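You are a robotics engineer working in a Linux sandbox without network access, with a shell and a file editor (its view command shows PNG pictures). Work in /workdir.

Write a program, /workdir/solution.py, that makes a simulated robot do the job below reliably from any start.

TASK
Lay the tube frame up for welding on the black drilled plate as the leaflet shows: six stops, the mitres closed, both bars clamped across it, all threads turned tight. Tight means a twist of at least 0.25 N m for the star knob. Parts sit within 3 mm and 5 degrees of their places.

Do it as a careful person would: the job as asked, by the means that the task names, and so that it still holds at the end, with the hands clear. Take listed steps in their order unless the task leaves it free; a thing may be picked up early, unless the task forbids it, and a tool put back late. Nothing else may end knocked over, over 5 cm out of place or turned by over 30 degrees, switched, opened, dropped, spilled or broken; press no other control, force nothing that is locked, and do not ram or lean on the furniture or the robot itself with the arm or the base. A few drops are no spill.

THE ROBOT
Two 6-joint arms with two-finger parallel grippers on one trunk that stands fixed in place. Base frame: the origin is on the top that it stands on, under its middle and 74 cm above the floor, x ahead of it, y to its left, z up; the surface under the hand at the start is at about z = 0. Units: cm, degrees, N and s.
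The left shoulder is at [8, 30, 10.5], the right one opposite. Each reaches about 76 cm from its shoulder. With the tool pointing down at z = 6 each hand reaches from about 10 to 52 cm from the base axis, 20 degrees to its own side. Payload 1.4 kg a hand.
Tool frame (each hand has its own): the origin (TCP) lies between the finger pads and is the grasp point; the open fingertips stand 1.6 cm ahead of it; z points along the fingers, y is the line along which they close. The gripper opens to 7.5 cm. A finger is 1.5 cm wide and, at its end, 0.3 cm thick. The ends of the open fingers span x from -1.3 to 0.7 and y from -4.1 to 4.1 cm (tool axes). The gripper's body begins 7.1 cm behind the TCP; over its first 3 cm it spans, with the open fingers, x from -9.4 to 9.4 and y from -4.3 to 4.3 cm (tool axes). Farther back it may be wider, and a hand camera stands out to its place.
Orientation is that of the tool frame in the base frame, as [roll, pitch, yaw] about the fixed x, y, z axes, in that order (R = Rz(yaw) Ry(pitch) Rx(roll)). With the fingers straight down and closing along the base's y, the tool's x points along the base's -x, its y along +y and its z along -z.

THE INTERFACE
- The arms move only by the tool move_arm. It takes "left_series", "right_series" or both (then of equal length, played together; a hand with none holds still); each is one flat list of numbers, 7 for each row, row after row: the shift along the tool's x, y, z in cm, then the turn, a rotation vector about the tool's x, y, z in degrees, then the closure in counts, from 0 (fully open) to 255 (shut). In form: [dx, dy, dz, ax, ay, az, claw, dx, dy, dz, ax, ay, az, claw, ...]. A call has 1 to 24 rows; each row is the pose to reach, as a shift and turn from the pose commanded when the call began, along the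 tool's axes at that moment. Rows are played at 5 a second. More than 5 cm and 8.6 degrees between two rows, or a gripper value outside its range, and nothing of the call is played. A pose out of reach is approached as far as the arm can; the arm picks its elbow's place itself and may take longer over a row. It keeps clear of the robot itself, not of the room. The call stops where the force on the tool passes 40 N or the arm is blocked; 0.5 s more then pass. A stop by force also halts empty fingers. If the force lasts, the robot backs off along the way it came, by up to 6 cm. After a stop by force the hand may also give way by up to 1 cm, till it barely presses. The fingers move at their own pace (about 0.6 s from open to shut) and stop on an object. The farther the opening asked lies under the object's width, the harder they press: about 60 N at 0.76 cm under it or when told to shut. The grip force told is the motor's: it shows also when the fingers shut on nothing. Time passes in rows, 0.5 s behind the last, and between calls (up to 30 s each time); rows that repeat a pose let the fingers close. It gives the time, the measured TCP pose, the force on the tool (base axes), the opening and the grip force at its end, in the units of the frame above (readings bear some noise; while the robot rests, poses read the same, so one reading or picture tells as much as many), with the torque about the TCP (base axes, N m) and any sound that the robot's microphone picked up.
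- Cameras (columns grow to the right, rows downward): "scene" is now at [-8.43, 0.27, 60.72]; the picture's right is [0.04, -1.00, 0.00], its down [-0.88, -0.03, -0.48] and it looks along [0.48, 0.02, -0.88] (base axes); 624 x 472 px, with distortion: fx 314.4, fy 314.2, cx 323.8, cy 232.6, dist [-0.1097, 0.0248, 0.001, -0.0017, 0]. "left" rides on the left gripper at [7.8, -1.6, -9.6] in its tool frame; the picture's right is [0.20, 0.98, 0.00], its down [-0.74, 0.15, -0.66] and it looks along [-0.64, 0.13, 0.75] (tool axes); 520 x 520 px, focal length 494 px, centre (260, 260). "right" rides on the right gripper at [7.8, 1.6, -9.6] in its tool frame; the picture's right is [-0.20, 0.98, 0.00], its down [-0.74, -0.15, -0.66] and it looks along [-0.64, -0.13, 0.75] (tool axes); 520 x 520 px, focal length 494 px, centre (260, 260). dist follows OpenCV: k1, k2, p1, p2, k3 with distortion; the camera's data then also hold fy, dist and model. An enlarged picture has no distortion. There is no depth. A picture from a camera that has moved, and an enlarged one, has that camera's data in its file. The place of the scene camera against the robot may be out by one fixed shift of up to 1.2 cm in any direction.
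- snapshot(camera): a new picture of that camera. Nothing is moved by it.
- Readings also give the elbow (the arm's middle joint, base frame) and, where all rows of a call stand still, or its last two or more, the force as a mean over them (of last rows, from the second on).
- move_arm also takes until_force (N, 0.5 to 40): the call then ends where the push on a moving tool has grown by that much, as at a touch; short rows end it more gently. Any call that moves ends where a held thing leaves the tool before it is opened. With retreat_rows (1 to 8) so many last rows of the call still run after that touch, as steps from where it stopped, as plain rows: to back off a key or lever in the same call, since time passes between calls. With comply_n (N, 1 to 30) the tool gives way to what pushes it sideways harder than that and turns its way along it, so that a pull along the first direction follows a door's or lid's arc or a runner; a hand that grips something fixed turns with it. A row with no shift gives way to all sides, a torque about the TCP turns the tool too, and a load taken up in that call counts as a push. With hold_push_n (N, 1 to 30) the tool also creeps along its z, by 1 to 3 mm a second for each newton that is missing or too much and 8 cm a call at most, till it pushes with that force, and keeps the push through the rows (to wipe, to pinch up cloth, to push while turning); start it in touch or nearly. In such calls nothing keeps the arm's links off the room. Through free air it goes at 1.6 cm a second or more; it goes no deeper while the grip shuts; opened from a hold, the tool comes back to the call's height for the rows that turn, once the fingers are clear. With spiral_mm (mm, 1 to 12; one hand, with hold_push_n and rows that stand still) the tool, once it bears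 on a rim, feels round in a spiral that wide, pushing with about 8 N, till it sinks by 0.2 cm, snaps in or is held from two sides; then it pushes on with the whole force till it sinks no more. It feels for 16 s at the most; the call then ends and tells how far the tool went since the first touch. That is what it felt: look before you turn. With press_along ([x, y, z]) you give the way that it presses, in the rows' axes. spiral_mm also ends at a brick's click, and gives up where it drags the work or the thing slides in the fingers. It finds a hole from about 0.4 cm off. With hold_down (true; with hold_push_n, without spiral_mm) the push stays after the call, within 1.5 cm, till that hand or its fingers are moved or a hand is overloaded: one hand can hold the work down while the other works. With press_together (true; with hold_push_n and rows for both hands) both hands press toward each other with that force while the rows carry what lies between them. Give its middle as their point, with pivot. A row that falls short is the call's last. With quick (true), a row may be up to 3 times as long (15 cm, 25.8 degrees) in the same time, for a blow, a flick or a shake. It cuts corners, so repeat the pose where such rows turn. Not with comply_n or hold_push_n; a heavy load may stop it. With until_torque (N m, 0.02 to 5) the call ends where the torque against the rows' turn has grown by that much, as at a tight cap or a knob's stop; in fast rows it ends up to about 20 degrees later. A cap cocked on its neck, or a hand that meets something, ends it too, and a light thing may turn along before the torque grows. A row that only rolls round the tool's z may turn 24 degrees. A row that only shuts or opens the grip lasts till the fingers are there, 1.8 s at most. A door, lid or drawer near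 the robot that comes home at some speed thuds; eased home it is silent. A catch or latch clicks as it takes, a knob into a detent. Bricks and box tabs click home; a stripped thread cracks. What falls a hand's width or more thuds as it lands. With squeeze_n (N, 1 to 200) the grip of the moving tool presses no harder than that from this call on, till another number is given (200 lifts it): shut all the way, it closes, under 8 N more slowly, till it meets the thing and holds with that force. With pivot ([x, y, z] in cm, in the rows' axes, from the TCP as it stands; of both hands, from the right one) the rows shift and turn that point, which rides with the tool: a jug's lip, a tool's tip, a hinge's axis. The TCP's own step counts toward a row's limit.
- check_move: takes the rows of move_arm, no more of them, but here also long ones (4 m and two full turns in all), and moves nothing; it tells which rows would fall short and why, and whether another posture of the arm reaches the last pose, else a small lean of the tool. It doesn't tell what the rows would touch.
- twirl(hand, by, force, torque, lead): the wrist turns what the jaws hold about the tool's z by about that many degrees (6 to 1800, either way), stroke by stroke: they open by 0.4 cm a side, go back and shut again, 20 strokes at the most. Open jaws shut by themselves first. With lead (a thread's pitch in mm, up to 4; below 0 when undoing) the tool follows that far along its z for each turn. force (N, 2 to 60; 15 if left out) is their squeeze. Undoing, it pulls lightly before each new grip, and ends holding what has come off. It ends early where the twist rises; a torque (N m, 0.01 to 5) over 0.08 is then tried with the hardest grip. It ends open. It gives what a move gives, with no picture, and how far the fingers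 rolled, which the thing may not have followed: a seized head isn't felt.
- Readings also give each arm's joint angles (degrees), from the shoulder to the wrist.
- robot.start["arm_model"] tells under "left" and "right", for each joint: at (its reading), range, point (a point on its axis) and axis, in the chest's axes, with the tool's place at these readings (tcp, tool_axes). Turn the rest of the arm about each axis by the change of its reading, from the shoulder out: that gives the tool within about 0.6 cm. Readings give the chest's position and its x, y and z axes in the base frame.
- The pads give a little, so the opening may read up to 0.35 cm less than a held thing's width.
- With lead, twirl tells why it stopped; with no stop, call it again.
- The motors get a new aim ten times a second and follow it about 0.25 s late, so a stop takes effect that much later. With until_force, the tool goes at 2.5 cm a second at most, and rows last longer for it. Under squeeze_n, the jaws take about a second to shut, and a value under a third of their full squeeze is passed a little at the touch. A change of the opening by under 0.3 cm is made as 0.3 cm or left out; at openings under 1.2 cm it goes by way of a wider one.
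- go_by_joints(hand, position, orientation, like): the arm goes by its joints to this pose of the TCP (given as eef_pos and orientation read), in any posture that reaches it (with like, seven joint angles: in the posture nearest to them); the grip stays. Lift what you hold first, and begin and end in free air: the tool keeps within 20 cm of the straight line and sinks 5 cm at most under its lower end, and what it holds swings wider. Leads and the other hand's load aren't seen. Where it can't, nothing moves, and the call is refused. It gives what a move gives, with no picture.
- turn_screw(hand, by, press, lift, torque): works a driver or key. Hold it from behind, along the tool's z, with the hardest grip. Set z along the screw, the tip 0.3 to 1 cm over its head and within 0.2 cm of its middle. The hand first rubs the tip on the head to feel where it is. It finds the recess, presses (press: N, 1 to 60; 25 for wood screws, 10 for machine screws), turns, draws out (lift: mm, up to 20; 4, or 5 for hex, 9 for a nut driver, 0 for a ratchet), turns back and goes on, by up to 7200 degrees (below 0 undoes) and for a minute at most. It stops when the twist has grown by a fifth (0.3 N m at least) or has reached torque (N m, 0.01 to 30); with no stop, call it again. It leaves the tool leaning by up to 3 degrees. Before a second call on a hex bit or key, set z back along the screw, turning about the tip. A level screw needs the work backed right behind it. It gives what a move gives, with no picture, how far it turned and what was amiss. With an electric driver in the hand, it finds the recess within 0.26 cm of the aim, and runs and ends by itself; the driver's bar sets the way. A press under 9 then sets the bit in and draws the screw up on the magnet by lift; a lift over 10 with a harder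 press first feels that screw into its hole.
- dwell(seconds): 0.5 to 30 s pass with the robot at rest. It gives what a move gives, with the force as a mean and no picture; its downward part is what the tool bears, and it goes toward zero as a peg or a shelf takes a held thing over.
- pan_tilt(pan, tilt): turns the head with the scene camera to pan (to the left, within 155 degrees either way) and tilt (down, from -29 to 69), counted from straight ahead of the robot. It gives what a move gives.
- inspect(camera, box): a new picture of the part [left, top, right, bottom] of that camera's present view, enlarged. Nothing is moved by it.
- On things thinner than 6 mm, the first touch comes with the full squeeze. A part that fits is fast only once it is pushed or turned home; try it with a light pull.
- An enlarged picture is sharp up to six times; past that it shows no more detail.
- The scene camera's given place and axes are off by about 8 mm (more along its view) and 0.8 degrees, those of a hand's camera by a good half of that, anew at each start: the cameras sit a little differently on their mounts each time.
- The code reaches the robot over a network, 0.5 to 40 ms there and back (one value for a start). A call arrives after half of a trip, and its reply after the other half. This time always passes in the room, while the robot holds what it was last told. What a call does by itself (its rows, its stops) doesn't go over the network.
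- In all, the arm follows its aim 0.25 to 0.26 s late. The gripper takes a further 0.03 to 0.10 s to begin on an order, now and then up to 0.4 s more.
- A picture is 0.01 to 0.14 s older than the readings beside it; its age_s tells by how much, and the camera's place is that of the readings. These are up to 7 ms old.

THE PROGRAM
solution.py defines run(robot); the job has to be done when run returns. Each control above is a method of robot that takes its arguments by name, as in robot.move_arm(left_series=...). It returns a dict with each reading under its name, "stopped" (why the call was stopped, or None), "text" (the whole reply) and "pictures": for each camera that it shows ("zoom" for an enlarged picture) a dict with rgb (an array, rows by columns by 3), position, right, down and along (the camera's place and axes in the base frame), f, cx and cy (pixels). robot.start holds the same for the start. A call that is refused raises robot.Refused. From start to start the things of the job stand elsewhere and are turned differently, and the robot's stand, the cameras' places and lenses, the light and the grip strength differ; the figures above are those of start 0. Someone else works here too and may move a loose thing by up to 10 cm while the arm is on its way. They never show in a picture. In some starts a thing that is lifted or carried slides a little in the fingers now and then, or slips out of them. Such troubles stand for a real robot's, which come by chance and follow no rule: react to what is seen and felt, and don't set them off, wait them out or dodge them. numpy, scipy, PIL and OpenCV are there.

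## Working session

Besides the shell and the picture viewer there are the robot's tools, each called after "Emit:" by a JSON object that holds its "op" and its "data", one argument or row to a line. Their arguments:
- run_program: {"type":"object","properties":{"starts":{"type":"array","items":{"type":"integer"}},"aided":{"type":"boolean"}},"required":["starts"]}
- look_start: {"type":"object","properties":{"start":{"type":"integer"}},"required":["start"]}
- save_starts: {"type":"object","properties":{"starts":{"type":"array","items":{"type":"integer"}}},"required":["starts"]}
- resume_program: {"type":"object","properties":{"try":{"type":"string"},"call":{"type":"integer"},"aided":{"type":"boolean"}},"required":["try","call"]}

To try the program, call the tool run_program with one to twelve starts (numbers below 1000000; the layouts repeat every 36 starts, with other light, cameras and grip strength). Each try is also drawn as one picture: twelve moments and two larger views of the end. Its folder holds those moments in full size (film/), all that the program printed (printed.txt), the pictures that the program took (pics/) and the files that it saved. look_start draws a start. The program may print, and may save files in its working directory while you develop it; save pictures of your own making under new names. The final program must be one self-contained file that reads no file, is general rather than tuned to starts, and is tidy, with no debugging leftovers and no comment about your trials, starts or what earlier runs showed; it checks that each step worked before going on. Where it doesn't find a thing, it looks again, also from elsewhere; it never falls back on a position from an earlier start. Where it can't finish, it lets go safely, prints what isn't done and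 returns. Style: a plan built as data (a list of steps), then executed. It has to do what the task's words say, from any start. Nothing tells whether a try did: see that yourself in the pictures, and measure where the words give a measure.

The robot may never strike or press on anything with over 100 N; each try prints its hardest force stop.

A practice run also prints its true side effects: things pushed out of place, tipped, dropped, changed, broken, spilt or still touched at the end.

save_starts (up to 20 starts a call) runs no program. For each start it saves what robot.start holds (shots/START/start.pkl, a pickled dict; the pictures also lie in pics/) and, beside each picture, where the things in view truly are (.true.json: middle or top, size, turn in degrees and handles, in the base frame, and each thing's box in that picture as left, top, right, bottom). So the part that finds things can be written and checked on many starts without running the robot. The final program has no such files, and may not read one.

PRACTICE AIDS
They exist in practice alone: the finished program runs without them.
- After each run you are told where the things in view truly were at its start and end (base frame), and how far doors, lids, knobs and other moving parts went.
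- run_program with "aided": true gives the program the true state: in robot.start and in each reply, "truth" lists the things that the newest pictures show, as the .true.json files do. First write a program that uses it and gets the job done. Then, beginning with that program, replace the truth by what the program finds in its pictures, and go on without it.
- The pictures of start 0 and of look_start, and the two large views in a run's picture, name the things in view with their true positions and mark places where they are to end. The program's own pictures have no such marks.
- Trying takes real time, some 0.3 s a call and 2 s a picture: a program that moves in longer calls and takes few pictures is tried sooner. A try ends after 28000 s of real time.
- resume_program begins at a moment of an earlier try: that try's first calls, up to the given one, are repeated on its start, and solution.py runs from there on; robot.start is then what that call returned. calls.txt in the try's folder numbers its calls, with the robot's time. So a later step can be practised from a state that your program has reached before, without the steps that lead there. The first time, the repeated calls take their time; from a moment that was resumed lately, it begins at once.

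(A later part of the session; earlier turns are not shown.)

```bash
cd /workdir/dev; cat parts/d_shapes.py parts/e_find.py
```

```text
# ---------------------------------------------------------------- the parts
# A part's frame has its origin under its middle; tubes and bars run along x, a tube's long side faces -y.


class Kind:
    """A shape made of outlines stacked along z, with the colour that gives it away."""

    def __init__(self, name, outlines, tiers, mass, likeness, coloured, marked=()):
        self.name, self.mass, self.likeness = name, mass, likeness
        outlines = np.array(outlines, float)
        self.size = np.ptp(outlines, axis=(0, 1))
        self.middle = Z * self.size[2] / 2
        self.oblong = self.size[0] > 1.3 * self.size[1]
        self.tiers = [solid(outlines[first:last + 1]) for first, last in tiers]
        following = np.roll(outlines, -1, 1)
        faces = unit(np.cross(following[:-1] - outlines[:-1], outlines[1:] - outlines[:-1]))
        faces = np.concatenate([[0 * faces[0] - Z], faces, [0 * faces[0] + Z]])
        edges, paint = [], []
        for level, corner in np.ndindex(outlines.shape[:2]):
            start = outlines[level, corner]
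            lines = [(following[level, corner], faces[level, corner], faces[level + 1, corner], level in marked)]
            if level + 1 < len(outlines):
                lines.append((outlines[level + 1, corner], faces[level + 1, corner - 1], faces[level + 1, corner], False))
            for end, one, other, always in lines:
                count = int(np.clip(round(norm(end - start) / 0.3), 1, 32))
                edges += [[*start + (end - start) * (k + 0.5) / count, *unit(end - start), *one, *other, always]
                          for k in range(count)]
            if level + 1 in coloured:
                other = outlines[level + 1, corner] if level + 1 < len(outlines) else start * (0.95, 0, 1)
                along = following[level, corner] - start
                count = max(1, round(norm(along) / 0.8))
                paint += [[*(start + other) / 2 + along * (k + 0.5) / count, *faces[level + 1, corner]] for k in range(count)]
        self.edges, self.paint = np.array(edges), np.array(paint)
        self.skin = self.edges[np.unique((self.edges[:, :3] / 0.8).round(), axis=0, return_index=True)[1], :3]

    def outline(self, eye):
        """Points and directions of the edges that show from the eye, in the part's frame."""
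        sight = unit(eye - self.edges[:, :3])
        one, other = ((sight * self.edges[:, k:k + 3]).sum(1) for k in (6, 9))
        shown = (one * other < 0) | (self.edges[:, 12] > 0) & (np.maximum(one, other) > 0.05)
        edges = self.edges[shown & (np.abs((sight * self.edges[:, 3:6]).sum(1)) < 0.97)]
        edges = edges[~screened(self.tiers, edges[:, :3], eye, -0.08)]
        return edges[:, :3], edges[:, 3:6]

    def painted(self, eye):
        """Points of the telling colour that face the eye."""
        return self.paint[(unit(eye - self.paint[:, :3]) * self.paint[:, 3:]).sum(1) > 0.25, :3]


def tints(colours, table):
    """Logarithms of red over green, green over blue and brightness, each against the table's."""
    red, green, blue = np.moveaxis(np.log((colours + 4) / (table + 4)), -1, 0)
    return red - green, green - blue, (red + green + blue) / 3


def red_likeness(colours, table):
    warm, yellow, _ = tints(colours, table)
    return ramp(warm, 0.15, 0.55) * ramp(yellow - 0.4 * warm, 0.1, -0.1)


def orange_likeness(colours, table):
    warm, yellow, _ = tints(colours, table)
    return ramp(warm, 0.1, 0.25) * ramp(yellow - 0.1 * warm, -0.2, -0.05)


def black_likeness(colours, table):
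    warm, yellow, light = tints(colours, table)
    return ramp(light, -0.35, -0.8) * ramp(np.abs(warm + yellow + 0.3), 0.6, 0.35)


def steel_likeness(colours, table):
    warm, yellow, light = tints(colours, table)
    grey = ramp(warm + yellow, -0.04, -0.13) * ramp(warm + yellow, -0.7, -0.55) * ramp(light, -0.85, -0.6)
    return np.maximum(grey, ramp(reduce(np.minimum, np.moveaxis(colours, -1, 0)), 215, 235))


def blue_likeness(colours, table):
    warm, yellow, _ = tints(colours, table)
    return ramp(warm + yellow, -0.55, -0.75)


def tube_outlines(length):
    half = length / 2
    return [[(-half, -1.25, z), (half, -1.25, z), (half - 2.5, 1.25, z), (2.5 - half, 1.25, z)] for z in (0, 2.5)]


def box_outlines(length, width, height):
    return [[(x * length / 2, y * width / 2, z) for x, y in ((-1, -1), (1, -1), (1, 1), (-1, 1))] for z in (0, height)]


def knob_outlines():
    lobes = np.cos(7 * np.arange(56) * 2 * np.pi / 56)[:, None]
    return [ring(radius, z, 56) * (1 + depth * lobes * (1, 1, 0))
            for radius, depth, z in ((1.05, 0, 0), (1.05, 0, 1.5), (1.84, 0.085, 1.55), (1.84, 0.085, 2.75), (1.6, 0.085, 3))]


PIN_SHANK = 2.2
PIN_PROFILE = ((0.66, 0), (0.78, 0.12), (0.78, 2.18), (1.2, 2.2), (1.2, 4.2), (1.2, 4.8), (1.2, 5.15), (0.95, 5.4))
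PIN = Kind("stop pin", [ring(radius, z, 28) for radius, z in PIN_PROFILE], ((0, 2), (3, 7)), 0.14,
           red_likeness, coloured=(5,), marked=(4, 5, 7))
LONG_TUBE = Kind("long tube", tube_outlines(27.4), ((0, 1),), 0.37, steel_likeness, (2,), (1,))
SHORT_TUBE = Kind("short tube", tube_outlines(17.4), ((0, 1),), 0.22, steel_likeness, (2,), (1,))
BAR = Kind("clamp bar", box_outlines(16.8, 2.6, 1.4), ((0, 1),), 0.2, orange_likeness, (2,), (1,))
BLOCK = Kind("blue block", box_outlines(15, 9.4, 2.7), ((0, 1),), 0, blue_likeness, (2,), (1,))
KNOB = Kind("star knob", knob_outlines(), ((0, 1), (2, 4)), 0.03, black_likeness, coloured=(5,))
BAR_HOLE = ring(0.55, 1.4, 24)
BAR.edges = np.vstack([BAR.edges, np.hstack([BAR_HOLE, unit(np.cross(Z, BAR_HOLE)), np.tile([*Z, *Z, 1], (24, 1))])])
KIT = {PIN: 6, LONG_TUBE: 2, SHORT_TUBE: 2, BAR: 2, KNOB: 2}


@dataclass(eq=False)
class Part:
    kind: Kind
    frame: np.ndarray
    support: float = 0.0
    colour: float = 0.0
    seen: float = 0.0
    ends: float = 1.0

    @property
    def middle(self):
        return apply(self.frame, self.kind.middle)

    @property
    def solids(self):
        return [moved(tier, self.frame) for tier in self.kind.tiers]

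    @property
    def tilt(self):
        return angle_between(self.frame[:3, 2], Z)

    @property
    def merit(self):
        return self.support * min(1.0, self.colour + 0.2) * self.seen ** 0.2 * (0.5 + 0.5 * self.ends)


def spins_of(part):
    """The part as it is, and a star knob also turned by a third and two thirds of a lobe."""
    return [Part(part.kind, part.frame @ hinge(2, spin)) for spin in ((0, 17, 34) if part.kind is KNOB else (0,))]


def visible_edges(part, view):
    """Edge points that the view should show (in the part's frame), their pixels and normals, and their share of all."""
    points, directions = part.kind.outline(apply(inverse(part.frame), view.frame[:3, 3]))
    shown = view.shows(apply(part.frame, points))
    pixels, ahead = (view.project(apply(part.frame, points[shown] + step * directions[shown])) for step in (0, 0.01))
    return points[shown], pixels, unit(ahead - pixels)[:, ::-1] * (1, -1), shown.mean()


def visible_paint(part, view):
    points = apply(part.frame, part.kind.painted(apply(inverse(part.frame), view.frame[:3, 3])))
    return view.project(points[view.shows(points)])


def judge(part, views):
    """Notes how much of the part is in view, and how well its edges, its ends and its colour bear it out."""
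    hits, places, colours, shares = [], [], [], []
    for view in views:
        points, pixels, normals, share = visible_edges(part, view)
        shares.append(share)
        if len(pixels) > 8:
            scale = view.scale_at(part.middle)
            offset, found = find_edges(view.shade, pixels, normals, 2.0 + scale / 20, 0, 0.012)
            hits += list(found & (np.abs(offset) < 0.7 + scale / 24))
            places += list(np.where(np.abs(points[:, 1]) < 1.2, points[:, 0], 0))
            paint = visible_paint(part, view)
            colours += list(view.likeness(part.kind.likeness, paint)) if len(paint) else []
    part.support, part.colour, part.seen = np.mean(hits or 0), (sum(colours) + 0.25) / (len(colours) + 0.5), max(shares)
    if part.kind.oblong:
        ends = [np.array(hits)[sign * np.array(places) > 3] for sign in (-1, 1)]
        part.ends = np.mean([end.mean() if len(end) > 3 else 0.5 for end in ends])
    return part


def slide_part(part, view, window, normal=Z):
    """The part shifted, by up to window and square to normal, to where its edges and colour show best."""
    _, pixels, normals, _ = visible_edges(part, view)
    paint = visible_paint(part, view)
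    if len(pixels) < 10:
        return part
    scale = view.scale_at(part.middle)
    stride = max(1.0, scale / 12)
    steps = np.arange(-math.ceil(window * scale / stride), math.ceil(window * scale / stride) + 1) * stride
    shifts = np.stack(np.meshgrid(steps, steps), -1).reshape(-1, 2)
    keep = np.linspace(0, len(pixels) - 1, min(len(pixels), 70)).astype(int)
    spots, across = pixels[keep, None] + shifts, normals[keep, None] * stride * 0.8
    change = reduce(np.maximum, cv2.split(cv2.absdiff(sample(view.shade, spots + across), sample(view.shade, spots - across))))
    score = (change / (change + 0.1)).mean(0) - 0.03 * (shifts ** 2).sum(1) / steps[-1] ** 2
    if len(paint):
        score += 0.4 * view.likeness(part.kind.likeness, paint[::len(paint) // 16 + 1, None] + shifts).mean(0)
    top = apply(part.frame, Z * part.kind.size[2] * 0.8)
    eye, ray = view.frame[:3, 3], view.rays(view.project(top) + shifts[score.argmax()])
    return Part(part.kind, shifted(part.frame, eye + ray * ((top - eye) @ normal) / (ray @ normal) - top))


def fit_part(part, views, spread, pivot=None, reaches=(0.3, 0.15, 0.08)):
    """The part moved so that its edges fit; spread tells how far it may shift and turn in the pivot's axes."""
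    pivot = pose(part.frame[:3, 3]) if pivot is None else pivot
    step = np.zeros(6)
    for reach in reaches:
        trial, found = Part(part.kind, nudge_about(pivot, step) @ part.frame), []
        for view in views:
            points, pixels, normals, _ = visible_edges(trial, view)
            if len(points) > 8:
                offset, good = find_edges(view.shade, pixels, normals, max(2.0, reach * view.scale_at(trial.middle)), 0, 0.01)
                found.append((view, points[good], (pixels + normals * offset[:, None])[good], normals[good]))
        if not found:
            break

        def residual(value):
            frame = nudge_about(pivot, value) @ part.frame
            return np.concatenate([((view.project(apply(frame, points)) - target) * normals).sum(1)
                                   for view, points, target, normals in found])

        step, _ = solve(residual, step, spread, 0.3 + 4 * reach, 3)
    return judge(Part(part.kind, nudge_about(pivot, step) @ part.frame), views)


# ---------------------------------------------------------------- finding things

ZONE_LOW, ZONE_HIGH = np.array([-42.0, -63.0]), np.array([40.0, 63.0])
LEAFLET_HALF = 21.1
LEAFLET_RISE = np.array([13.6, 0.0, 26.4])


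def peaks_of(score, floor, apart, most):
    """Cells of the highest scores over floor, some way apart."""
    top = (score > floor) & (score >= cv2.dilate(score, np.ones((2 * apart + 1,) * 2, np.uint8)))
    cells = np.argwhere(top)
    return cells[np.argsort(-score[top])[:most]]


def on_plate(points, margin=0.0):
    return (np.abs(np.asarray(points)[..., :2]) < PLATE_HALF + margin).all(-1)


def flat_guesses(kind, view, level):
    """Poses where a patch of the size and colour of the kind's top lies at that level."""
    density = 2.5
    low, high = (ZONE_LOW, ZONE_HIGH) if level == 0 else (-PLATE_HALF - 8, PLATE_HALF + 8)
    grid = level_grid(low, high, level + kind.size[2], density)
    shown = view.shows(grid.reshape(-1, 3)).reshape(grid.shape[:2])
    colour = view.likeness(steel_likeness if kind is PIN else kind.likeness, view.project(grid)) * shown
    layers = np.dstack([colour, shown]).astype(np.float32)
    along, across = kind.size[0] / 2 - 0.4, kind.size[1] / 2 - 0.3
    cells = level_grid((-along - across - 2,) * 2, (along + across + 2,) * 2, 0, density)
    cells -= cells[len(cells) // 2, len(cells) // 2]
    best, turned = np.zeros(shown.shape, np.float32), np.zeros(shown.shape)
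    for yaw in np.arange(0, 180, 3.0) if kind.oblong else [0.0]:
        local = np.abs(cells @ turn(Z * yaw))
        outside = np.maximum(local[..., 0] - along, local[..., 1] - across)
        inner, outer = (cv2.filter2D(layers, -1, (zone / zone.sum()).astype(np.float32))
                        for zone in (outside < 0, (outside > 0.7) & (outside < 1.6)))
        score = inner[..., 0] / np.maximum(inner[..., 1], 0.6) - 0.7 * (outer[..., 0] + 0.1) / (outer[..., 1] + 0.1)
        turned[score > best] = yaw
        best = np.maximum(best, score)
    spins = (0, 17, 34) if kind is KNOB else (0, 180) if kind in (LONG_TUBE, SHORT_TUBE) else (0,)
    return [flat_pose(*grid[tuple(cell)][:2], level, turned[tuple(cell)] + spin)
            for cell in peaks_of(best, 0.2, 3, 16) if on_plate(grid[tuple(cell)]) == (level > 0) for spin in spins]


def red_spots(view):
    """Pixels of the red patches that could be a pin's ring."""
    red = in_batches(lambda rows: red_likeness(rows, view.table.mean((0, 1))).astype(np.float32), view.colour, 100)
    red = cv2.GaussianBlur(red, (0, 0), 1.0)
    _, _, stats, middles = cv2.connectedComponentsWithStats(cv2.dilate((red > 0.25).astype(np.uint8), np.ones((3, 3))))
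    middles, areas = middles[1:], stats[1:, cv2.CC_STAT_AREA]
    points = view.on_level(middles, 4.5)
    points = np.where(on_plate(points, 1)[:, None], view.on_level(middles, PLATE_TOP + 1.5), points)
    scales = np.array([view.scale_at(point) for point in points])
    inside = ((points[:, :2] > ZONE_LOW) & (points[:, :2] < ZONE_HIGH)).all(1)
    return middles[inside & (areas > 0.12 * scales ** 2) & (areas < 7 * scales ** 2) & view.shows(points)]


def stands(pin):
    """Whether a pin at the height of the holes is in one."""
    return abs(pin.frame[2, 3] - PLATE_TOP + PIN_SHANK) > 1 or np.linalg.norm((HOLES - pin.frame[:3, 3])[:, :2], axis=1).min() < 0.35


def pin_at(pixel, view):
    """The pin, standing, leaning or lying, that best explains a red patch."""
    levels = [0.0] + [PLATE_TOP, PLATE_TOP - PIN_SHANK] * bool(on_plate(view.on_level(pixel, PLATE_TOP + 2), 2))

    def attempt(level, tilt, toward):
        rotation = turn(Z * toward) @ turn(Y * tilt)
        foot = level + (1.2 if tilt == 90 else 0.7 * math.sin(math.radians(tilt)))
        band = view.on_level(pixel, foot + 4.5 * rotation[2, 2])
        part = slide_part(Part(PIN, pose(band - 4.5 * rotation[:, 2], rotation)), view, 1.5)
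        swing = (0.1, 0.1, 0.1) if tilt == 0 else (0.1, 0.1, 12) if tilt == 90 else (12, 12, 0.1)
        return fit_part(part, [view], (0.5, 0.5, 0.05, *swing), pose(part.middle) if tilt == 90 else None)

    best = max(filter(stands, (attempt(level, 0, 0) for level in levels)), key=lambda part: part.merit)
    if best.support < 0.75:
        others = [attempt(level, tilt, toward) for level in levels[:2] for tilt, count in ((20, 8), (45, 8), (90, 18))
                  for toward in np.arange(count) * 360 / count]
        best = max([best] + others, key=lambda part: part.merit - 0.07 * (part.tilt > 3))
    return best


def overlap(first, second):
    """Whether two parts would take up the same room."""
    core = apply(first.frame, first.kind.middle + np.outer(np.linspace(-0.3, 0.3, 7), first.kind.size * (1, 0, 0)))
    return distance_to(second.solids, core).min() < 0.3


def alike(first, second):
    return first.kind is second.kind and norm(first.middle - second.middle) < 1


def clash(first, second, view):
    """Whether two parts would take up the same room, or are one part seen at two distances."""
    tops = [view.project(apply(part.frame, 1.7 * part.kind.middle)) for part in (first, second)]
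    twins = first.kind is second.kind and norm(tops[0] - tops[1]) < view.scale_at(first.middle)
    return twins or overlap(first, second) or overlap(second, first)


def part_at(kind, frame, view):
    """The part of this kind, lying flat, that fits best near a guessed frame."""
    part = Part(kind, frame)
    for window, reaches in ((1.6, (0.45, 0.3)), (2.4 * kind.oblong, (0.3, 0.15, 0.08))):
        part = slide_part(part, view, window) if window else part
        part = fit_part(part, [view], (0.5, 0.5, 0.03, 0.1, 0.1, 12), reaches=reaches)
    return part


def surest(found, known, view):
    """The best of all that clash, the surest first."""
    kept = []
    for part in sorted(found, key=lambda part: -part.merit):
        if not any(clash(part, other, view) for other in [*known, *kept]):
            kept.append(part)
    return kept


def find_parts(view, kinds, known):
    """Parts of these kinds that the view shows besides the known ones."""
    found = []
    if PIN in kinds:
        taken = [view.project(apply(part.frame, 4.5 * Z)) for part in known if part.kind is PIN]
        found += [pin_at(pixel, view) for pixel in red_spots(view)
                  if all(norm(pixel - other) > 1.5 * view.scale_at(view.on_level(pixel, 4.5)) for other in taken)]
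    found += [part_at(kind, frame, view) for kind in kinds for level in (0.0, PLATE_TOP) for frame in flat_guesses(kind, view, level)
              if not any(overlap(Part(kind, frame), part) for part in known)]
    found += [part_at(part.kind, part.frame @ hinge(2, spin), view) for part in surest(found, known, view)
              if part.kind.oblong and part.merit < 0.65 and part.colour > 0.6 for spin in (-8, -4, 4, 8)]
    return [part for part in surest(found, known, view)
            if part.merit > (0.3 if part.kind in (BAR, BLOCK) and part.colour > 0.85 else 0.6 if part.kind is KNOB else 0.45)]


def find_leaflet(view):
    """Solid of the leaflet's stand, from where its lower corners part from the table."""
    rise = unit(LEAFLET_RISE)
    border = [(Y * y, -rise) for y in np.linspace(-20, 20, 15)]
    border += [(Y * sign * LEAFLET_HALF + rise * up, Y * sign) for sign in (-1, 1) for up in np.linspace(0.7, 9, 8)]
    inner, outer = (np.array([point + way * step for point, way in border]) for step in (-0.4, 0.4))
    places = level_grid((12, -16), (28, 16), 0, 2.5).reshape(-1, 1, 3)
    best = (-1.0, None)
    for yaw in np.arange(-24, 24.1, 1.5):
        paper, beside = (view.likeness(steel_likeness, view.project(places + points @ turn(Z * -yaw))) for points in (inner, outer))
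        score = (paper * (1 - beside)).mean(1)
        if score.max() > best[0]:
            best = (score.max(), flat_pose(*places[score.argmax(), 0], yaw))
    stand = slab((-0.3, 19.5), (-LEAFLET_HALF - 0.3, LEAFLET_HALF + 0.3), (0, 27), (LEAFLET_RISE[0] - 0.3, 19.5))
    return moved(solid(stand), best[1])


def plate_solids():
    return [solid(slab((-12.5, 12.5), (-17.5, 17.5), (0, PLATE_TOP))), solid(slab((-1.6, 1.6), (-20, 20), (0, 1.0))),
            *(moved(post(0.5, PLATE_TOP, STUD_TOP), pose((*stud, 0))) for stud in STUDS)]


def stand_solids(base):
    """The plates under the arms, and the head's foot and mast."""
    pieces = [slab((-4, 4), (-10, 10), (0, 0.5)) + arm_foot(side) for side in SIDES]
    pieces += [[ring(5.5, 0, 12), ring(4.2, 9, 12)], [ring(2.8, 8, 12), ring(2.8, 55, 12) - 14 * X]]
    return [moved(solid(corners), base) for corners in pieces]


def base_from(view):
    """The robot's base frame in the plate's, from a scene view whose camera has been fitted."""
    yaw = heading((view.frame @ inverse(view.told))[:, 0])
    return flat_pose(*(view.frame[:3, 3] - turn(Z * yaw) @ view.told[:3, 3])[:2], 0, yaw)
```

```bash
cd /workdir/dev; cat parts/f_arm.py
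```

```text
# ---------------------------------------------------------------- an arm
# The readings come from the motors. Where the tool truly is follows from them by a model with these errors: the
# foot's pose (6), the joints' zeros (6), the camera's seat (6), the joints' give under load (6) and their play (6).

ERROR_SPREAD = np.array([1.2, 1.2, 1, 0.7, 0.7, 1, 0.01, 0.7, 0.9, 2, 2, 2.5, 0.3, 0.3, 0.6, 0.35, 0.35, 0.35,
                         0.01, 0.03, 0.06, 0.1, 0.15, 0.01, 0.04, 0.02, 0.02, 0.02, 0.03, 0.03])
GIVE = np.array([0, 0.06, 0.18, 0.3, 0.5, 0])
PLAY = np.array([0.13, 0.03, 0.02, 0.02, 0.05, 0.05])
FRICTION = np.array([0.17, 0.65, 0.5, 0.42, 0.35, 0.33])
SOFTNESS = np.array([0.72, 0.72, 0.72, 5.7, 5.7, 5.7])
NO_LOAD = np.zeros(6)
RUN_UP = 1.2
SHORT = "fell short"
PARKED = np.array([146.0, 40.0, 30.0, 60.0, 0.0, 0.0])
CAMERA_AXES = np.array([(0.2025, 0.979, 0), (-0.738, 0.153, -0.657), (-0.6435, 0.133, 0.754)]).T
HAND_BALLS = np.array([(-1, 3.8, -5.3, 2.6), (-1, 0, -5.3, 2.6), (-1, -3.8, -5.3, 2.6), (-5.6, 3.8, -7.8, 2.5),
                       (-5.6, -3.8, -7.8, 2.5), (4.9, -1.9, -10.8, 2.0), (7.4, -1.6, -11.3, 2.2), (0, 0, 0.5, 0.3)])
LINK_BALLS = [np.array([(2.6, 0, 2.7, 4.9), (1.6, 0, 6.8, 4.8), (2.5, 0, 10, 4.2)]),
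              np.array([(2.7, 0, 3.4, 3.0), (1.3, 0, 8.1, 2.5), (1.1, 0, 11.8, 3.0), (0.5, 0, 16, 3.5), (0, 0, 21, 4.0)])]
LINK_SKINS = [skin_of(corners, 2.5) for corners in LINK_SLABS]
LINK_SKINS[1] = LINK_SKINS[1][LINK_SKINS[1][:, 2] > 12]


class Setback(Exception):
    """A step has not worked out this time."""


class Barred(Setback):
    """The robot would not let the hand go where it was meant to."""


def camera_seat(side):
    mirror = np.array([1, SIDES[side], 1])
    axes = CAMERA_AXES * mirror[:, None] * (SIDES[side], 1, 1)
    return pose((7.8, -1.6, -9.6) * mirror, Rotation.from_matrix(axes).as_matrix())


@lru_cache(None)
def hand_skin(opening, spacing):
    slabs = hand_slabs(opening)
    return np.vstack([skin_of(corners, spacing if k < 2 else 2.0) for k, corners in enumerate(slabs)])


def carried(frames, points):
    """The points as each of the frames carries them."""
    return points @ np.swapaxes(frames[..., :3, :3], -1, -2) + frames[..., None, :3, 3]


class Arm:
    """Moves one arm by poses in the plate's frame; held is the part in its fingers, placed in the tool frame."""

    def __init__(self, robot, side, base):
        self.robot, self.side, self.base = robot, side, base
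        self.errors, self.certainty = np.zeros(len(ERROR_SPREAD)), np.diag(ERROR_SPREAD ** -2.0)
        self.sightings = []
        self.way, self.trim, self.push = np.zeros(6), np.zeros(6), np.zeros(3)
        self.held, self.claw, self.aim, self.adrift, self.other = None, 0, None, False, None
        self.note(robot.start)

    def note(self, reply):
        """Takes the joint angles that agree best with a reply's rounded angles and its pose."""
        self.reply, sign = reply, SIDES[self.side]
        self.opening = reply[self.side + "_opening"]
        pan, shoulder, _, elbow, wrist, swing, roll = reply[self.side + "_joint angles"]
        told = np.array([-sign * pan, shoulder, elbow, wrist, sign * (swing - 90), sign * roll])
        rotation = Rotation.from_euler("xyz", reply[self.side + "_orientation"], degrees=True).as_matrix()
        back = inverse(pose(reply[self.side + "_eef_pos"], rotation))
        misses = step_of(back @ forward(self.side, told + np.eye(7, 6, -1) * 0.01)) / np.repeat([0.012, 0.045], 3)
        slope = (misses[1:] - misses[0]).T / 0.01
        self.q = told - np.linalg.solve(slope.T @ slope + np.eye(6) / 0.035 ** 2, slope.T @ misses[0])
        return reply

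    @property
    def load(self):
        """The held part's middle, and its weight together with what the room pushes back."""
        centre, mass = (self.held.middle, self.held.kind.mass) if self.held else (0 * Z, 0.0)
        return np.append(centre, mass * GRAVITY - self.push @ self.base[:3, :3])

    @property
    def posture(self):
        """The readings without the play that the joints have taken up."""
        return self.q - (PLAY + self.errors[24:]) * self.way

    def foot(self, errors):
        return self.base @ nudge_about(pose(arm_foot(self.side)), errors)

    def bend(self, q, way, load, errors):
        """What the joints truly stand beyond their readings."""
        return errors[6:12] + (GIVE + errors[18:24]) * joint_loads(self.side, q, load) - (PLAY + errors[24:]) * way

    def true_links(self, q):
        return [self.foot(self.errors) @ frame
                for frame in links(self.side, q + self.bend(q, self.way, self.load, self.errors))]

    def camera_at(self, q, way, load, errors):
        tool = self.foot(errors) @ forward(self.side, q + self.bend(q, way, load, errors))
        return tool @ camera_seat(self.side) @ nudge(errors[12:18])

    @property
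    def tool(self):
        return self.true_links(self.q)[-1]

    @property
    def camera(self):
        return self.camera_at(self.q, self.way, self.load, self.errors)

    def joints_at(self, tools):
        """The postures at which the tool stands in these poses."""
        true = joints_for(self.side, inverse(self.foot(self.errors)) @ tools)
        return true - self.bend(true - self.errors[6:12], 0, self.load, self.errors)

    def joints_near(self, tools, room=0.5, leans=(2, -2, 4, -4, 7, -7, 10, -10, 14, -14)):
        """The same, but where the reach ends the tool leans about its TCP, by the first angle that leaves that room."""
        postures = self.joints_at(tools)
        axes = np.cross(unit((tools[:, :3, 3] - apply(self.base, arm_foot(self.side))) * (1, 1, 0)), Z)
        for lean in leans:
            short = np.flatnonzero(joint_room(postures) < room)
            if len(short):
                leaned = tools[short]
                leaned[:, :3, :3] = Rotation.from_rotvec(axes[short] * math.radians(lean)).as_matrix() @ leaned[:, :3, :3]
                leaned = self.joints_at(leaned)
                better = joint_room(leaned) >= room
                postures[short[better]] = leaned[better]
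        return postures

    @property
    def parked(self):
        return PARKED * (SIDES[self.side], 1, 1, 1, 1, 1)

    @property
    def is_parked(self):
        return np.abs(self.q - self.parked).max() < 4

    def solids(self, q=None):
        frames = self.true_links(self.q if q is None else q)
        pieces = [(frames[-1], corners) for corners in hand_slabs(self.opening)] + list(zip(frames, LINK_SLABS))
        return [moved(solid(corners), frame) for frame, corners in pieces]

    def look(self, screens):
        view = View(self.robot.snapshot(camera=self.side)["pictures"][self.side])
        view.frame = self.camera
        view.screens = screens + self.solids()[:2]
        return view

    def learn(self, view, anchor):
        """Fits the errors anew, with one more view whose camera has been found from the plate's holes."""
        doubt = inverse(view.certainty)[:6, :6] + np.diag(np.repeat([0.03, 0.07], 3) ** 2)
        self.sightings.append((self.q, self.way, self.load, pose(anchor), view.frame, np.linalg.cholesky(inverse(doubt)).T))
        q, way, load, pivot, frame, weight = (np.array(column) for column in zip(*self.sightings))
        back, ahead = inverse(pivot), inverse(frame) @ pivot

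        def residual(errors):
            return np.einsum("nij,nj->ni", weight, step_of(back @ self.camera_at(q, way, load, errors) @ ahead)).ravel()

        for scale in (30, 5, 1) if len(q) < 12 else (1,):
            self.errors, self.certainty = solve(residual, self.errors, ERROR_SPREAD * scale ** 0.5, scale, 4)
        self.misfits = np.linalg.norm(residual(self.errors).reshape(-1, 6), axis=1)

    # ------------------------------------------------------------ moving

    def rejoin(self):
        """Makes the commanded pose known, which a call that ended by itself leaves open."""
        self.aim = forward(self.side, self.q)
        angles = Rotation.from_matrix(self.aim[:3, :3]).as_euler("xyz", degrees=True)
        try:
            self.note(self.robot.go_by_joints(hand=self.side, position=self.aim[:3, 3].tolist(), orientation=angles.tolist(),
                                              like=list(self.reply[self.side + "_joint angles"])))
            self.adrift = False
        except self.robot.Refused:
            self.adrift = True

    def send(self, steps, **options):
        """Plays rows that are counted from the commanded pose; gives why they were cut short, if they were.

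        An arm that sags far counts as blocked too, but then the reply names nothing that it is on.
        """
        rows = np.column_stack([np.reshape(steps, (-1, 6)), np.full(len(steps), self.claw)])
        before = self.q
        reply = self.note(self.robot.move_arm(**{self.side + "_series": rows.ravel().tolist()}, **options))
        stopped = SHORT if re.search("out of reach|was blocked;", reply["text"]) else reply["stopped"]
        if stopped:
            self.aim = None
            self.other.aim = None if reply["stopped"] else self.other.aim
            self.way = np.where(np.abs(self.q - before) > 0.1, np.sign(self.q - before), self.way)
        elif self.aim is not None:
            self.aim = self.aim @ nudge(rows[-1])
        return stopped

    def play(self, orders, retries=2, **options):
        """Commands these joint angles in turn; says whether it came to their end, which only until_torque may prevent.

        Where a row falls a little short, it goes on with the next.
        """
        if self.aim is None:
            self.rejoin()
        orders = np.vstack([joints_for(self.side, self.aim), np.clip(orders, JOINT_LOW - 1.5, JOINT_HIGH + 1.5)])
        tools = forward(self.side, orders)
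        steps = np.linalg.norm(step_of(inverse(tools[:-1]) @ tools[1:]).reshape(-1, 2, 3), axis=2)
        counts = (steps / (4.4, 7.8) / (3 if options.get("quick") else 1)).max(1).astype(int) + 1
        orders = np.vstack([np.linspace(start, end, count + 1)[1:] for start, end, count in zip(orders, orders[1:], counts)])
        tools, played = forward(self.side, orders[:24]), 24
        stopped = self.send(step_of(inverse(self.aim) @ tools), **options)
        if stopped == SHORT:
            misses = np.linalg.norm((tools - forward(self.side, self.q))[:, :3, 3], axis=1)
            row = re.search(r"(?:can:|stopped in) row (\d+)|$", self.reply["text"])[1]
            played = 24 if misses[-1] < 1.8 else int(row or len(tools))
            if misses[-1] >= 1.8 and (misses[played - 1] > 2.5 or not retries):
                raise Barred(f"the {self.side} hand cannot get to a pose on its way")
        elif stopped and "torque" in stopped and "until_torque" in options:
            return False
        elif stopped:
            raise Setback(f"the {self.side} arm was stopped: {stopped}")
        return len(orders) <= played or self.play(orders[played:], max(retries - bool(stopped), 0), **options)

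    def follow(self, path, **options):
        """Takes the joints along a path of postures, each led by its friction, its play and its sag under the load."""
        path, ways, last = np.array(path), [], self.posture
        for q in path:
            moving = np.abs(q - last) > 0.1
            self.way, last = np.where(moving, np.sign(q - last), self.way), np.where(moving, q, last)
            ways.append(self.way)
        sag = SOFTNESS * torques_of(links(self.side, path), 6, self.load[:3], self.load[3:])
        return self.play(path + self.trim - sag + (FRICTION + PLAY + self.errors[24:]) * ways, **options)

    def swing(self, goal):
        """Goes straight by the joints."""
        if self.adrift:
            self.rejoin()
        self.trim = np.zeros(6)
        fine = forward(self.side, np.linspace(self.q, goal, 41))
        steps = step_of(inverse(fine[:-1]) @ fine[1:]) / np.repeat([3.2, 6.5], 3)
        count = math.ceil(40 * np.linalg.norm(steps.reshape(-1, 3), axis=1).max())
        self.follow(np.linspace(self.posture, goal, max(count, 1) + 1)[1:])

    def line(self, poses, stride):
        """Postures along straight lines from the first of the poses through the others."""
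        tools = []
        for start, goal in zip(poses, poses[1:]):
            distance, angle = gap(start, goal)
            count = max(1, math.ceil(distance / stride), math.ceil(angle / 5))
            tools += [between(start, goal, (k + 1) / count) for k in range(count)]
        path = self.joints_near(np.array(tools))
        if joint_room(path).min() < -1:
            raise Setback(f"a pose is out of the {self.side} arm's reach")
        return path

    def slide(self, goal, stride=1.0):
        self.follow(self.line([self.tool, goal], stride))

    def stroke(self, mark, up=Z, onward=(), stride=0.4):
        """Comes down through the pose mark, and on through others, with every joint under way so that none sticks."""
        start = shifted(mark, RUN_UP * up)
        before, run_up = self.line([self.tool, start], 1.5), self.line([start, mark], 0.3)
        way = np.where(np.abs(run_up[-1] - run_up[-2]) > 0.03, np.sign(run_up[-1] - run_up[-2]), 1)
        aside = -way * np.maximum(0, 0.9 - way * (run_up[-1] - before[-1]))
        self.follow([*before + aside * np.linspace(0, 1, len(before) + 1)[1:, None], before[-1] + aside,
                     *run_up + aside * np.linspace(1, 0, len(run_up) + 1)[1:, None],
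                     *(self.line([mark, *onward], stride) if onward else [])])

    def allows(self, path):
        """Whether the robot's guard against meeting itself lets the arm go to the end of a path."""
        if self.aim is None:
            self.rejoin()
        rows = np.column_stack([step_of(inverse(self.aim) @ forward(self.side, path)), np.full(len(path), self.claw)])
        return "would meet" not in self.robot.check_move(**{self.side + "_series": rows.ravel().tolist()})["text"]

    def take_up(self, goal):
        """Notes by how much the joints have missed a pose in free air, for the next moves at this place."""
        self.trim += np.clip(0.7 * (self.joints_near(goal[None])[0] - self.posture), -0.8, 0.8)

    def relax(self):
        """Tells the joints to be where they are, so that the hand presses on nothing."""
        self.push = np.zeros(3)
        self.play([self.q] * 2)

    def set_fingers(self, opening, rows=4, **options):
        self.claw = round(255 * (1 - opening / FULL_OPENING))
        self.send(np.zeros((rows, 6)), **options)

    # ------------------------------------------------------------ finding a way

    def own_room(self, path):
        """For each posture, how far the hand and its load are from where the arm would meet itself."""
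        frames, balls = links(self.side, path), HAND_BALLS * (1, SIDES[self.side], 1, 1)
        if self.held:
            balls = np.vstack([balls, np.insert(apply(self.held.frame, self.held.kind.skin), 3, 1.0, 1)])
        hand = carried(frames[-1], balls[:, :3])[:, :, None]
        return np.min([(np.linalg.norm(hand - carried(frame, own[:, :3])[:, None], axis=3) - balls[:, 3:] - own[:, 3]).min((1, 2))
                       for frame, own in zip(frames, LINK_BALLS)], 0)

    def clearances(self, path, solids, opening=None):
        """For each posture, its distance from each of the solids and, last, from the arm itself."""
        if len(path) > 60:
            return in_batches(lambda postures: self.clearances(postures, solids, opening), path, 60)
        frames = self.true_links(path)
        skin = hand_skin(round(opening or self.opening, 1), 1.2)
        if self.held:
            skin = np.vstack([skin, apply(self.held.frame, self.held.kind.skin)])
        points = np.concatenate([carried(frames[-1], skin)] + [carried(frames[k], LINK_SKINS[k]) for k in (1, 2, 3)], 1)
        return np.stack([distance_to([planes], points).min(1) for planes in solids] + [self.own_room(path) - 1.0], 1)

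    def find_way(self, goal, solids, margin, count):
        """Postures that lead to the goal, if so many random ones yield a way; at either end the margin may narrow."""
        ends = np.array([self.q, goal])
        room, tools = self.clearances(ends, solids), forward(self.side, ends)

        def free(path):
            steps = step_of(inverse(tools)[:, None] @ forward(self.side, path))
            away = np.linalg.norm(steps[..., :3], axis=2) + 0.1 * np.linalg.norm(steps[..., 3:], axis=2)
            needed = np.minimum(margin, (room[:, None] - 0.3 + 0.12 * away[..., None]).min(0))
            return (self.clearances(path, solids) > needed).all(1)

        def passable(first, second):
            count = 3 + int(np.abs((second - first) * JOINT_WEIGHTS).sum() / 3)
            path = np.linspace(first, second, count)[1:-1]
            return free(path[::4]).all() and free(path).all()

        if passable(*ends):
            return [goal]
        dice = np.random.default_rng(count)
        nodes = np.vstack([ends + (0, -rise, -rise * fold, 0, 0, 0) for rise in (8, 18, 32) for fold in (-0.7, 0, 0.7)]
                          + [(pan, *posture, 0, roll) for pan in ends[:, 0] for roll in ends[:, 5] for posture in TUCKS]
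                          + [ends[0] + dice.random((count, 6)) * (goal - self.q) + dice.normal(0, 1, (count, 6)) * SCATTER])
        nodes = nodes[joint_room(nodes) > 0]
        nodes = np.vstack([ends, nodes[free(nodes)]])
        lengths = np.linalg.norm((nodes[:, None] - nodes) * JOINT_WEIGHTS, axis=2) + 6
        lengths[0, 1] = lengths[1, 0] = np.inf
        checked = set()
        for _ in range(2 * count):
            total, before = dijkstra(lengths, indices=1, return_predecessors=True)
            if np.isinf(total[0]):
                break
            route = [0]
            while route[-1] != 1:
                route.append(before[route[-1]])
            for a, b in zip(route, route[1:]):
                if (a, b) not in checked and not passable(nodes[a], nodes[b]):
                    lengths[a, b] = lengths[b, a] = np.inf
                    break
                checked.add((a, b))
            else:
                return list(nodes[route[1:]])
        return []


JOINT_WEIGHTS = np.array([1, 1, 0.8, 0.5, 0.5, 0.3])
SCATTER = np.array([15, 22, 22, 22, 15, 25])
TUCKS = [(-20, 105, 60), (-40, 110, 70), (-10, 75, 70), (10, 55, 70), (-30, 70, 80), (-45, 130, 80), (0, 40, 60)]
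```

```bash
cd /workdir/dev; cat parts/g_room.py
```

```text
# ---------------------------------------------------------------- the bench

TABLE = np.array([[0, 0, 1.0, 0]])
CLUTTER = np.array([[0, 0, 1.0, -5.5]])
WALL = np.array([[-1.0, 0, 0, 42]])
NEXT_TABLES = [solid(slab((-32, 60), (75 * sign, 200 * sign), (-5, 30))) for sign in (-1, 1)]
WIDE_DOUBT = np.array([2.0, 2.0, 1.5, 3.0, 3.0, 3.0])
FINE_DOUBT = np.array([0.3, 0.3, 0.3, 0.5, 0.5, 0.5])
SEARCH_GRID = level_grid(ZONE_LOW, ZONE_HIGH, 0.5, 1 / 1.5).reshape(-1, 3)
SEARCH_GRID[on_plate(SEARCH_GRID), 2] += PLATE_TOP


class Head:
    """The scene camera; fix takes its told poses into the plate's frame."""

    def __init__(self, robot):
        self.robot = robot
        self.wide = View(robot.start["pictures"]["scene"])
        self.fix = inverse(rough_plate(self.wide)[0])

    def enlarged(self, box):
        view = View(self.robot.inspect(camera="scene", box=[int(edge) for edge in box])["pictures"]["zoom"])
        view.frame = self.fix @ view.told
        return view

    def zoom(self, point, reach):
        """An enlarged picture of what lies within reach of a point."""
        self.wide.frame = self.fix @ self.wide.told
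        size = np.array([self.wide.width, self.wide.height])
        half = size / 2 * np.clip(2.2 * reach * self.wide.scale_at(point) / self.wide.height, 1 / 6, 1)
        middle = np.clip(self.wide.project(point), half, size - half)
        return self.enlarged([*middle - half, *middle + half])

    def panorama(self):
        width, height = self.wide.width, self.wide.height
        tiles = [self.enlarged([left, top, left + width // 3, top + height // 3])
                 for top in np.linspace(0.06, 0.66, 3) * height for left in np.linspace(0, width * 2 // 3, 4)]
        view = stitch(self.wide, tiles, 3)
        view.frame = self.fix @ view.told
        return view

    def register(self, view, doubt):
        if fit_holes(view, PLATE_TOP * Z, doubt) < 8:
            return False
        self.fix = view.frame @ inverse(view.told)
        return True


class Bench:
    """What is known of the work place, all in the plate's frame."""

    def __init__(self, robot):
        self.robot = robot
        self.head = Head(robot)
        self.loose, self.placed, self.tight = [], {}, set()
        self.failures, self.phantoms, self.carry = [], [], None
        self.dice = np.random.default_rng(0)
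        view = self.head.panorama()
        if not self.head.register(view, WIDE_DOUBT):
            raise Setback("the drilled plate is not to be seen")
        self.base = base_from(view)
        self.arms = {side: Arm(robot, side, self.base) for side in SIDES}
        self.arms["left"].other, self.arms["right"].other = self.arms["right"], self.arms["left"]
        self.fixtures = plate_solids() + stand_solids(self.base) + [find_leaflet(view)]
        self.take_stock(view)

    def parts(self):
        return self.loose + list(self.placed.values())

    def solids(self, without=()):
        return self.fixtures + [planes for part in self.parts() if part not in without for planes in part.solids]

    def arm_solids(self, without=None):
        return [planes for arm in self.arms.values() if arm is not without for planes in arm.solids()]

    def parked_solids(self, without=None):
        return [planes for arm in self.arms.values() if arm is not without for planes in arm.solids(arm.parked)]

    def tall_solids(self, arm):
        """The leaflet, the head's stand, what may stand on the next tables, and the other arm when it is parked."""
        return self.fixtures[:-4:-1] + NEXT_TABLES + self.parked_solids(arm)

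    def screens(self, without=None):
        """What hides parts that lie loose; nothing is looked for behind the table's edge."""
        return self.fixtures + self.arm_solids(without) + [moved(solid(slab((-60, -4.5), (-120, 120), (-1, 6))), self.base)]

    def empty_holes(self):
        return HOLES[distance_to([planes for part in self.parts() for planes in part.solids], HOLES + 0.3 * Z) > 0.7]

    def missing(self):
        """How many parts of each kind are not accounted for."""
        known = self.parts() + ([self.carry.part] if self.carry else [])
        counts = {kind: count - sum(part.kind is kind for part in known) for kind, count in (KIT | {BLOCK: 1}).items()}
        return {kind: count for kind, count in counts.items() if count > 0}

    def enrol(self, parts):
        """Adds the surest of these parts to the loose ones, as far as any are missing and there is room for them."""
        for part in sorted(parts, key=lambda part: 0.25 * any(alike(part, other) for other in self.phantoms) - part.merit):
            if (part.kind in self.missing() and distance_to(self.screens(), part.middle) > 0
                    and not any(overlap(part, other) or overlap(other, part) for other in self.parts())):
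                self.loose.append(part)

    def take_stock(self, view):
        """Brings the list of loose parts up to date with a wide view."""
        view.screens = self.screens()
        hidden = [part for part in self.loose if judge(Part(part.kind, part.frame), [view]).seen < 0.5
                  and part not in self.phantoms]
        self.loose, self.unseen = [], ~view.shows(SEARCH_GRID)
        for kinds in ((BLOCK, BAR), (LONG_TUBE, SHORT_TUBE, PIN, KNOB)):
            view.screens = self.screens() + [planes for part in self.parts() for planes in part.solids]
            found = find_parts(view, [kind for kind in kinds if kind in self.missing()], self.parts())
            self.enrol(found + [part for part in hidden if part.kind in kinds])
        trace("stock", [(part.kind.name[:6], *apply(inverse(self.base), part.middle).round(1).tolist(), round(part.tilt), round(float(part.merit), 2)) for part in self.loose],
              {kind.name: count for kind, count in self.missing().items()})

    def travel(self, arm, goal, without=()):
        """Takes an arm to a posture, round all that is known and well over what may lie unseen."""
        solids = self.solids(without) + self.arm_solids(arm) + [TABLE, CLUTTER, WALL, *NEXT_TABLES]
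        margin = 2.0 if len(arm.sightings) > 3 else 4.5
        for share, count in ((1, 60), (0.7, 150), (0.4, 400)):
            way = arm.find_way(goal, solids, share * margin, count)
            for posture in way:
                arm.swing(posture)
            if way:
                return
        raise Setback(f"no free way for the {arm.side} arm")

    def use(self, arm):
        """Parks every arm but this one."""
        for other in self.arms.values():
            if other is not arm and not other.is_parked:
                self.travel(other, other.parked)

    def sight_plate(self, arm, doubt=FINE_DOUBT, without=()):
        """A picture from the hand whose camera is found from the holes; it also tells of the arm's errors."""
        view = arm.look(self.solids(without))
        anchor = view.on_level(np.array([view.width * 0.5, view.height * 0.6]), PLATE_TOP)
        anchor[:2] = np.clip(anchor[:2], -PLATE_HALF, PLATE_HALF)
        expected = view.frame
        view.holes = fit_holes(view, anchor, doubt, self.empty_holes(), doubt is WIDE_DOUBT)
        if view.holes >= (4 if doubt is WIDE_DOUBT else 2):
            arm.learn(view, anchor)
        else:
            view.frame = expected
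        return view

    def vantages(self, arm, aims, distance):
        """Free postures from which the hand's camera looks at one or another of these points."""
        shares = self.dice.uniform(-1, 1, (6000, 4))
        aims = self.dice.choice(aims, len(shares))
        tools = hinge(2, heading(aims - apply(self.base, arm_foot(arm.side))) + 105 * shares[:, 0]) \
            @ hinge(1, -12 - 30 * shares[:, 1]) @ hinge(0, 25 * shares[:, 2]) @ pose(rotation=FINGERS_DOWN)
        sight = tools[:, :3, :3] @ (-0.5, 0, 0.87)
        tools[:, :3, 3] = aims - sight * (distance + 7 * shares[:, 3:]) - tools[:, :3, :3] @ (7.8, 0, -9.6)
        postures = arm.joints_at(tools)
        postures = postures[(joint_room(postures) > 3) & (sight[:, 2] < -0.45)][:400]
        return postures[arm.clearances(postures, self.solids() + [CLUTTER, WALL, *NEXT_TABLES]).min(1) > 4.5]

    def shown_from(self, arm, posture, points):
        """Which of the points the hand's camera would have well in view."""
        camera = arm.camera_at(posture, 0, NO_LOAD, arm.errors)
        right, down, along = apply(inverse(camera), points).T
        shown = (np.abs(right) < 0.43 * along) & (np.abs(down + 0.1 * along) < 0.33 * along) & (along < 55)
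        column = moved(solid(LINK_SLABS[0]), arm.true_links(posture)[0])
        shown[shown] = ~screened(self.fixtures + [column], points[shown], camera[:3, 3], 0)
        return shown

    def search(self, kinds):
        """Looks for missing parts from the hands, first where the head cannot see."""
        free = distance_to(self.screens(), SEARCH_GRID + Z) > 0.7
        points, unseen = SEARCH_GRID[free], self.unseen[free]
        beside = on_plate(points, 4) & ~on_plate(points)
        weights = 1.0 + 10 * unseen + 60 * beside * (unseen + 0.1)
        options = [(arm, posture, self.shown_from(arm, posture, points)) for arm in self.arms.values()
                   for aims, distance in ((points, 34), (points[beside], 28)) for posture in self.vantages(arm, aims, distance)[:120]]
        glimpsed = []
        for _ in range(16):
            wanted = [kind for kind in self.missing() if kind in kinds]
            arm, posture, shown = max(options, key=lambda option: weights[option[2]].sum() * (1 if option[0].is_parked else 1.5))
            if not wanted or weights[shown].sum() < 30:
                break
            weights[shown] *= 0.05
            self.use(arm)
            self.travel(arm, posture)
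            view = arm.look(self.screens(arm) + self.solids() + arm.solids()[5:7])
            found = [part for part in find_parts(view, wanted, self.parts()) if part.seen > 0.25 and part.merit > 0.55]
            self.enrol([part for part in found if part.merit > 0.72 or any(alike(part, other) for other in glimpsed)])
            glimpsed += found
            trace("search", arm.side, view.on_level(view.centre, 0), [(p.kind.name, p.middle.round(1).tolist(), round(float(p.merit), 2)) for p in found], {kind.name: count for kind, count in self.missing().items()})
        self.enrol(glimpsed)

    def calibrate(self, arm):
        """Looks at the plate from the postures that tell most about the arm's errors."""
        self.use(arm)
        postures = self.vantages(arm, level_grid((-7, -12), (7, 12), PLATE_TOP, 1).reshape(-1, 3), 27)
        cameras = arm.camera_at(postures, 0, NO_LOAD, arm.errors)
        slopes = np.stack([step_of(inverse(cameras) @ arm.camera_at(postures, 0, NO_LOAD, arm.errors + 1e-3 * axis))
                           for axis in np.eye(len(arm.errors))], 2) / 1e-3 / np.repeat([0.04, 0.1], 3)[:, None]
        gains, unused = np.swapaxes(slopes, 1, 2) @ slopes, np.ones(len(postures), bool)
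        for _ in range(min(16, len(postures))):
            choice = np.where(unused, np.linalg.slogdet(arm.certainty + gains)[1], -np.inf).argmax()
            unused[choice] = False
            self.travel(arm, postures[choice])
            self.sight_plate(arm, WIDE_DOUBT)
            if len(arm.sightings) >= 9 and np.sort(arm.misfits)[7] < 8:
                return
        raise Setback(f"the {arm.side} hand's camera does not find the plate")
```

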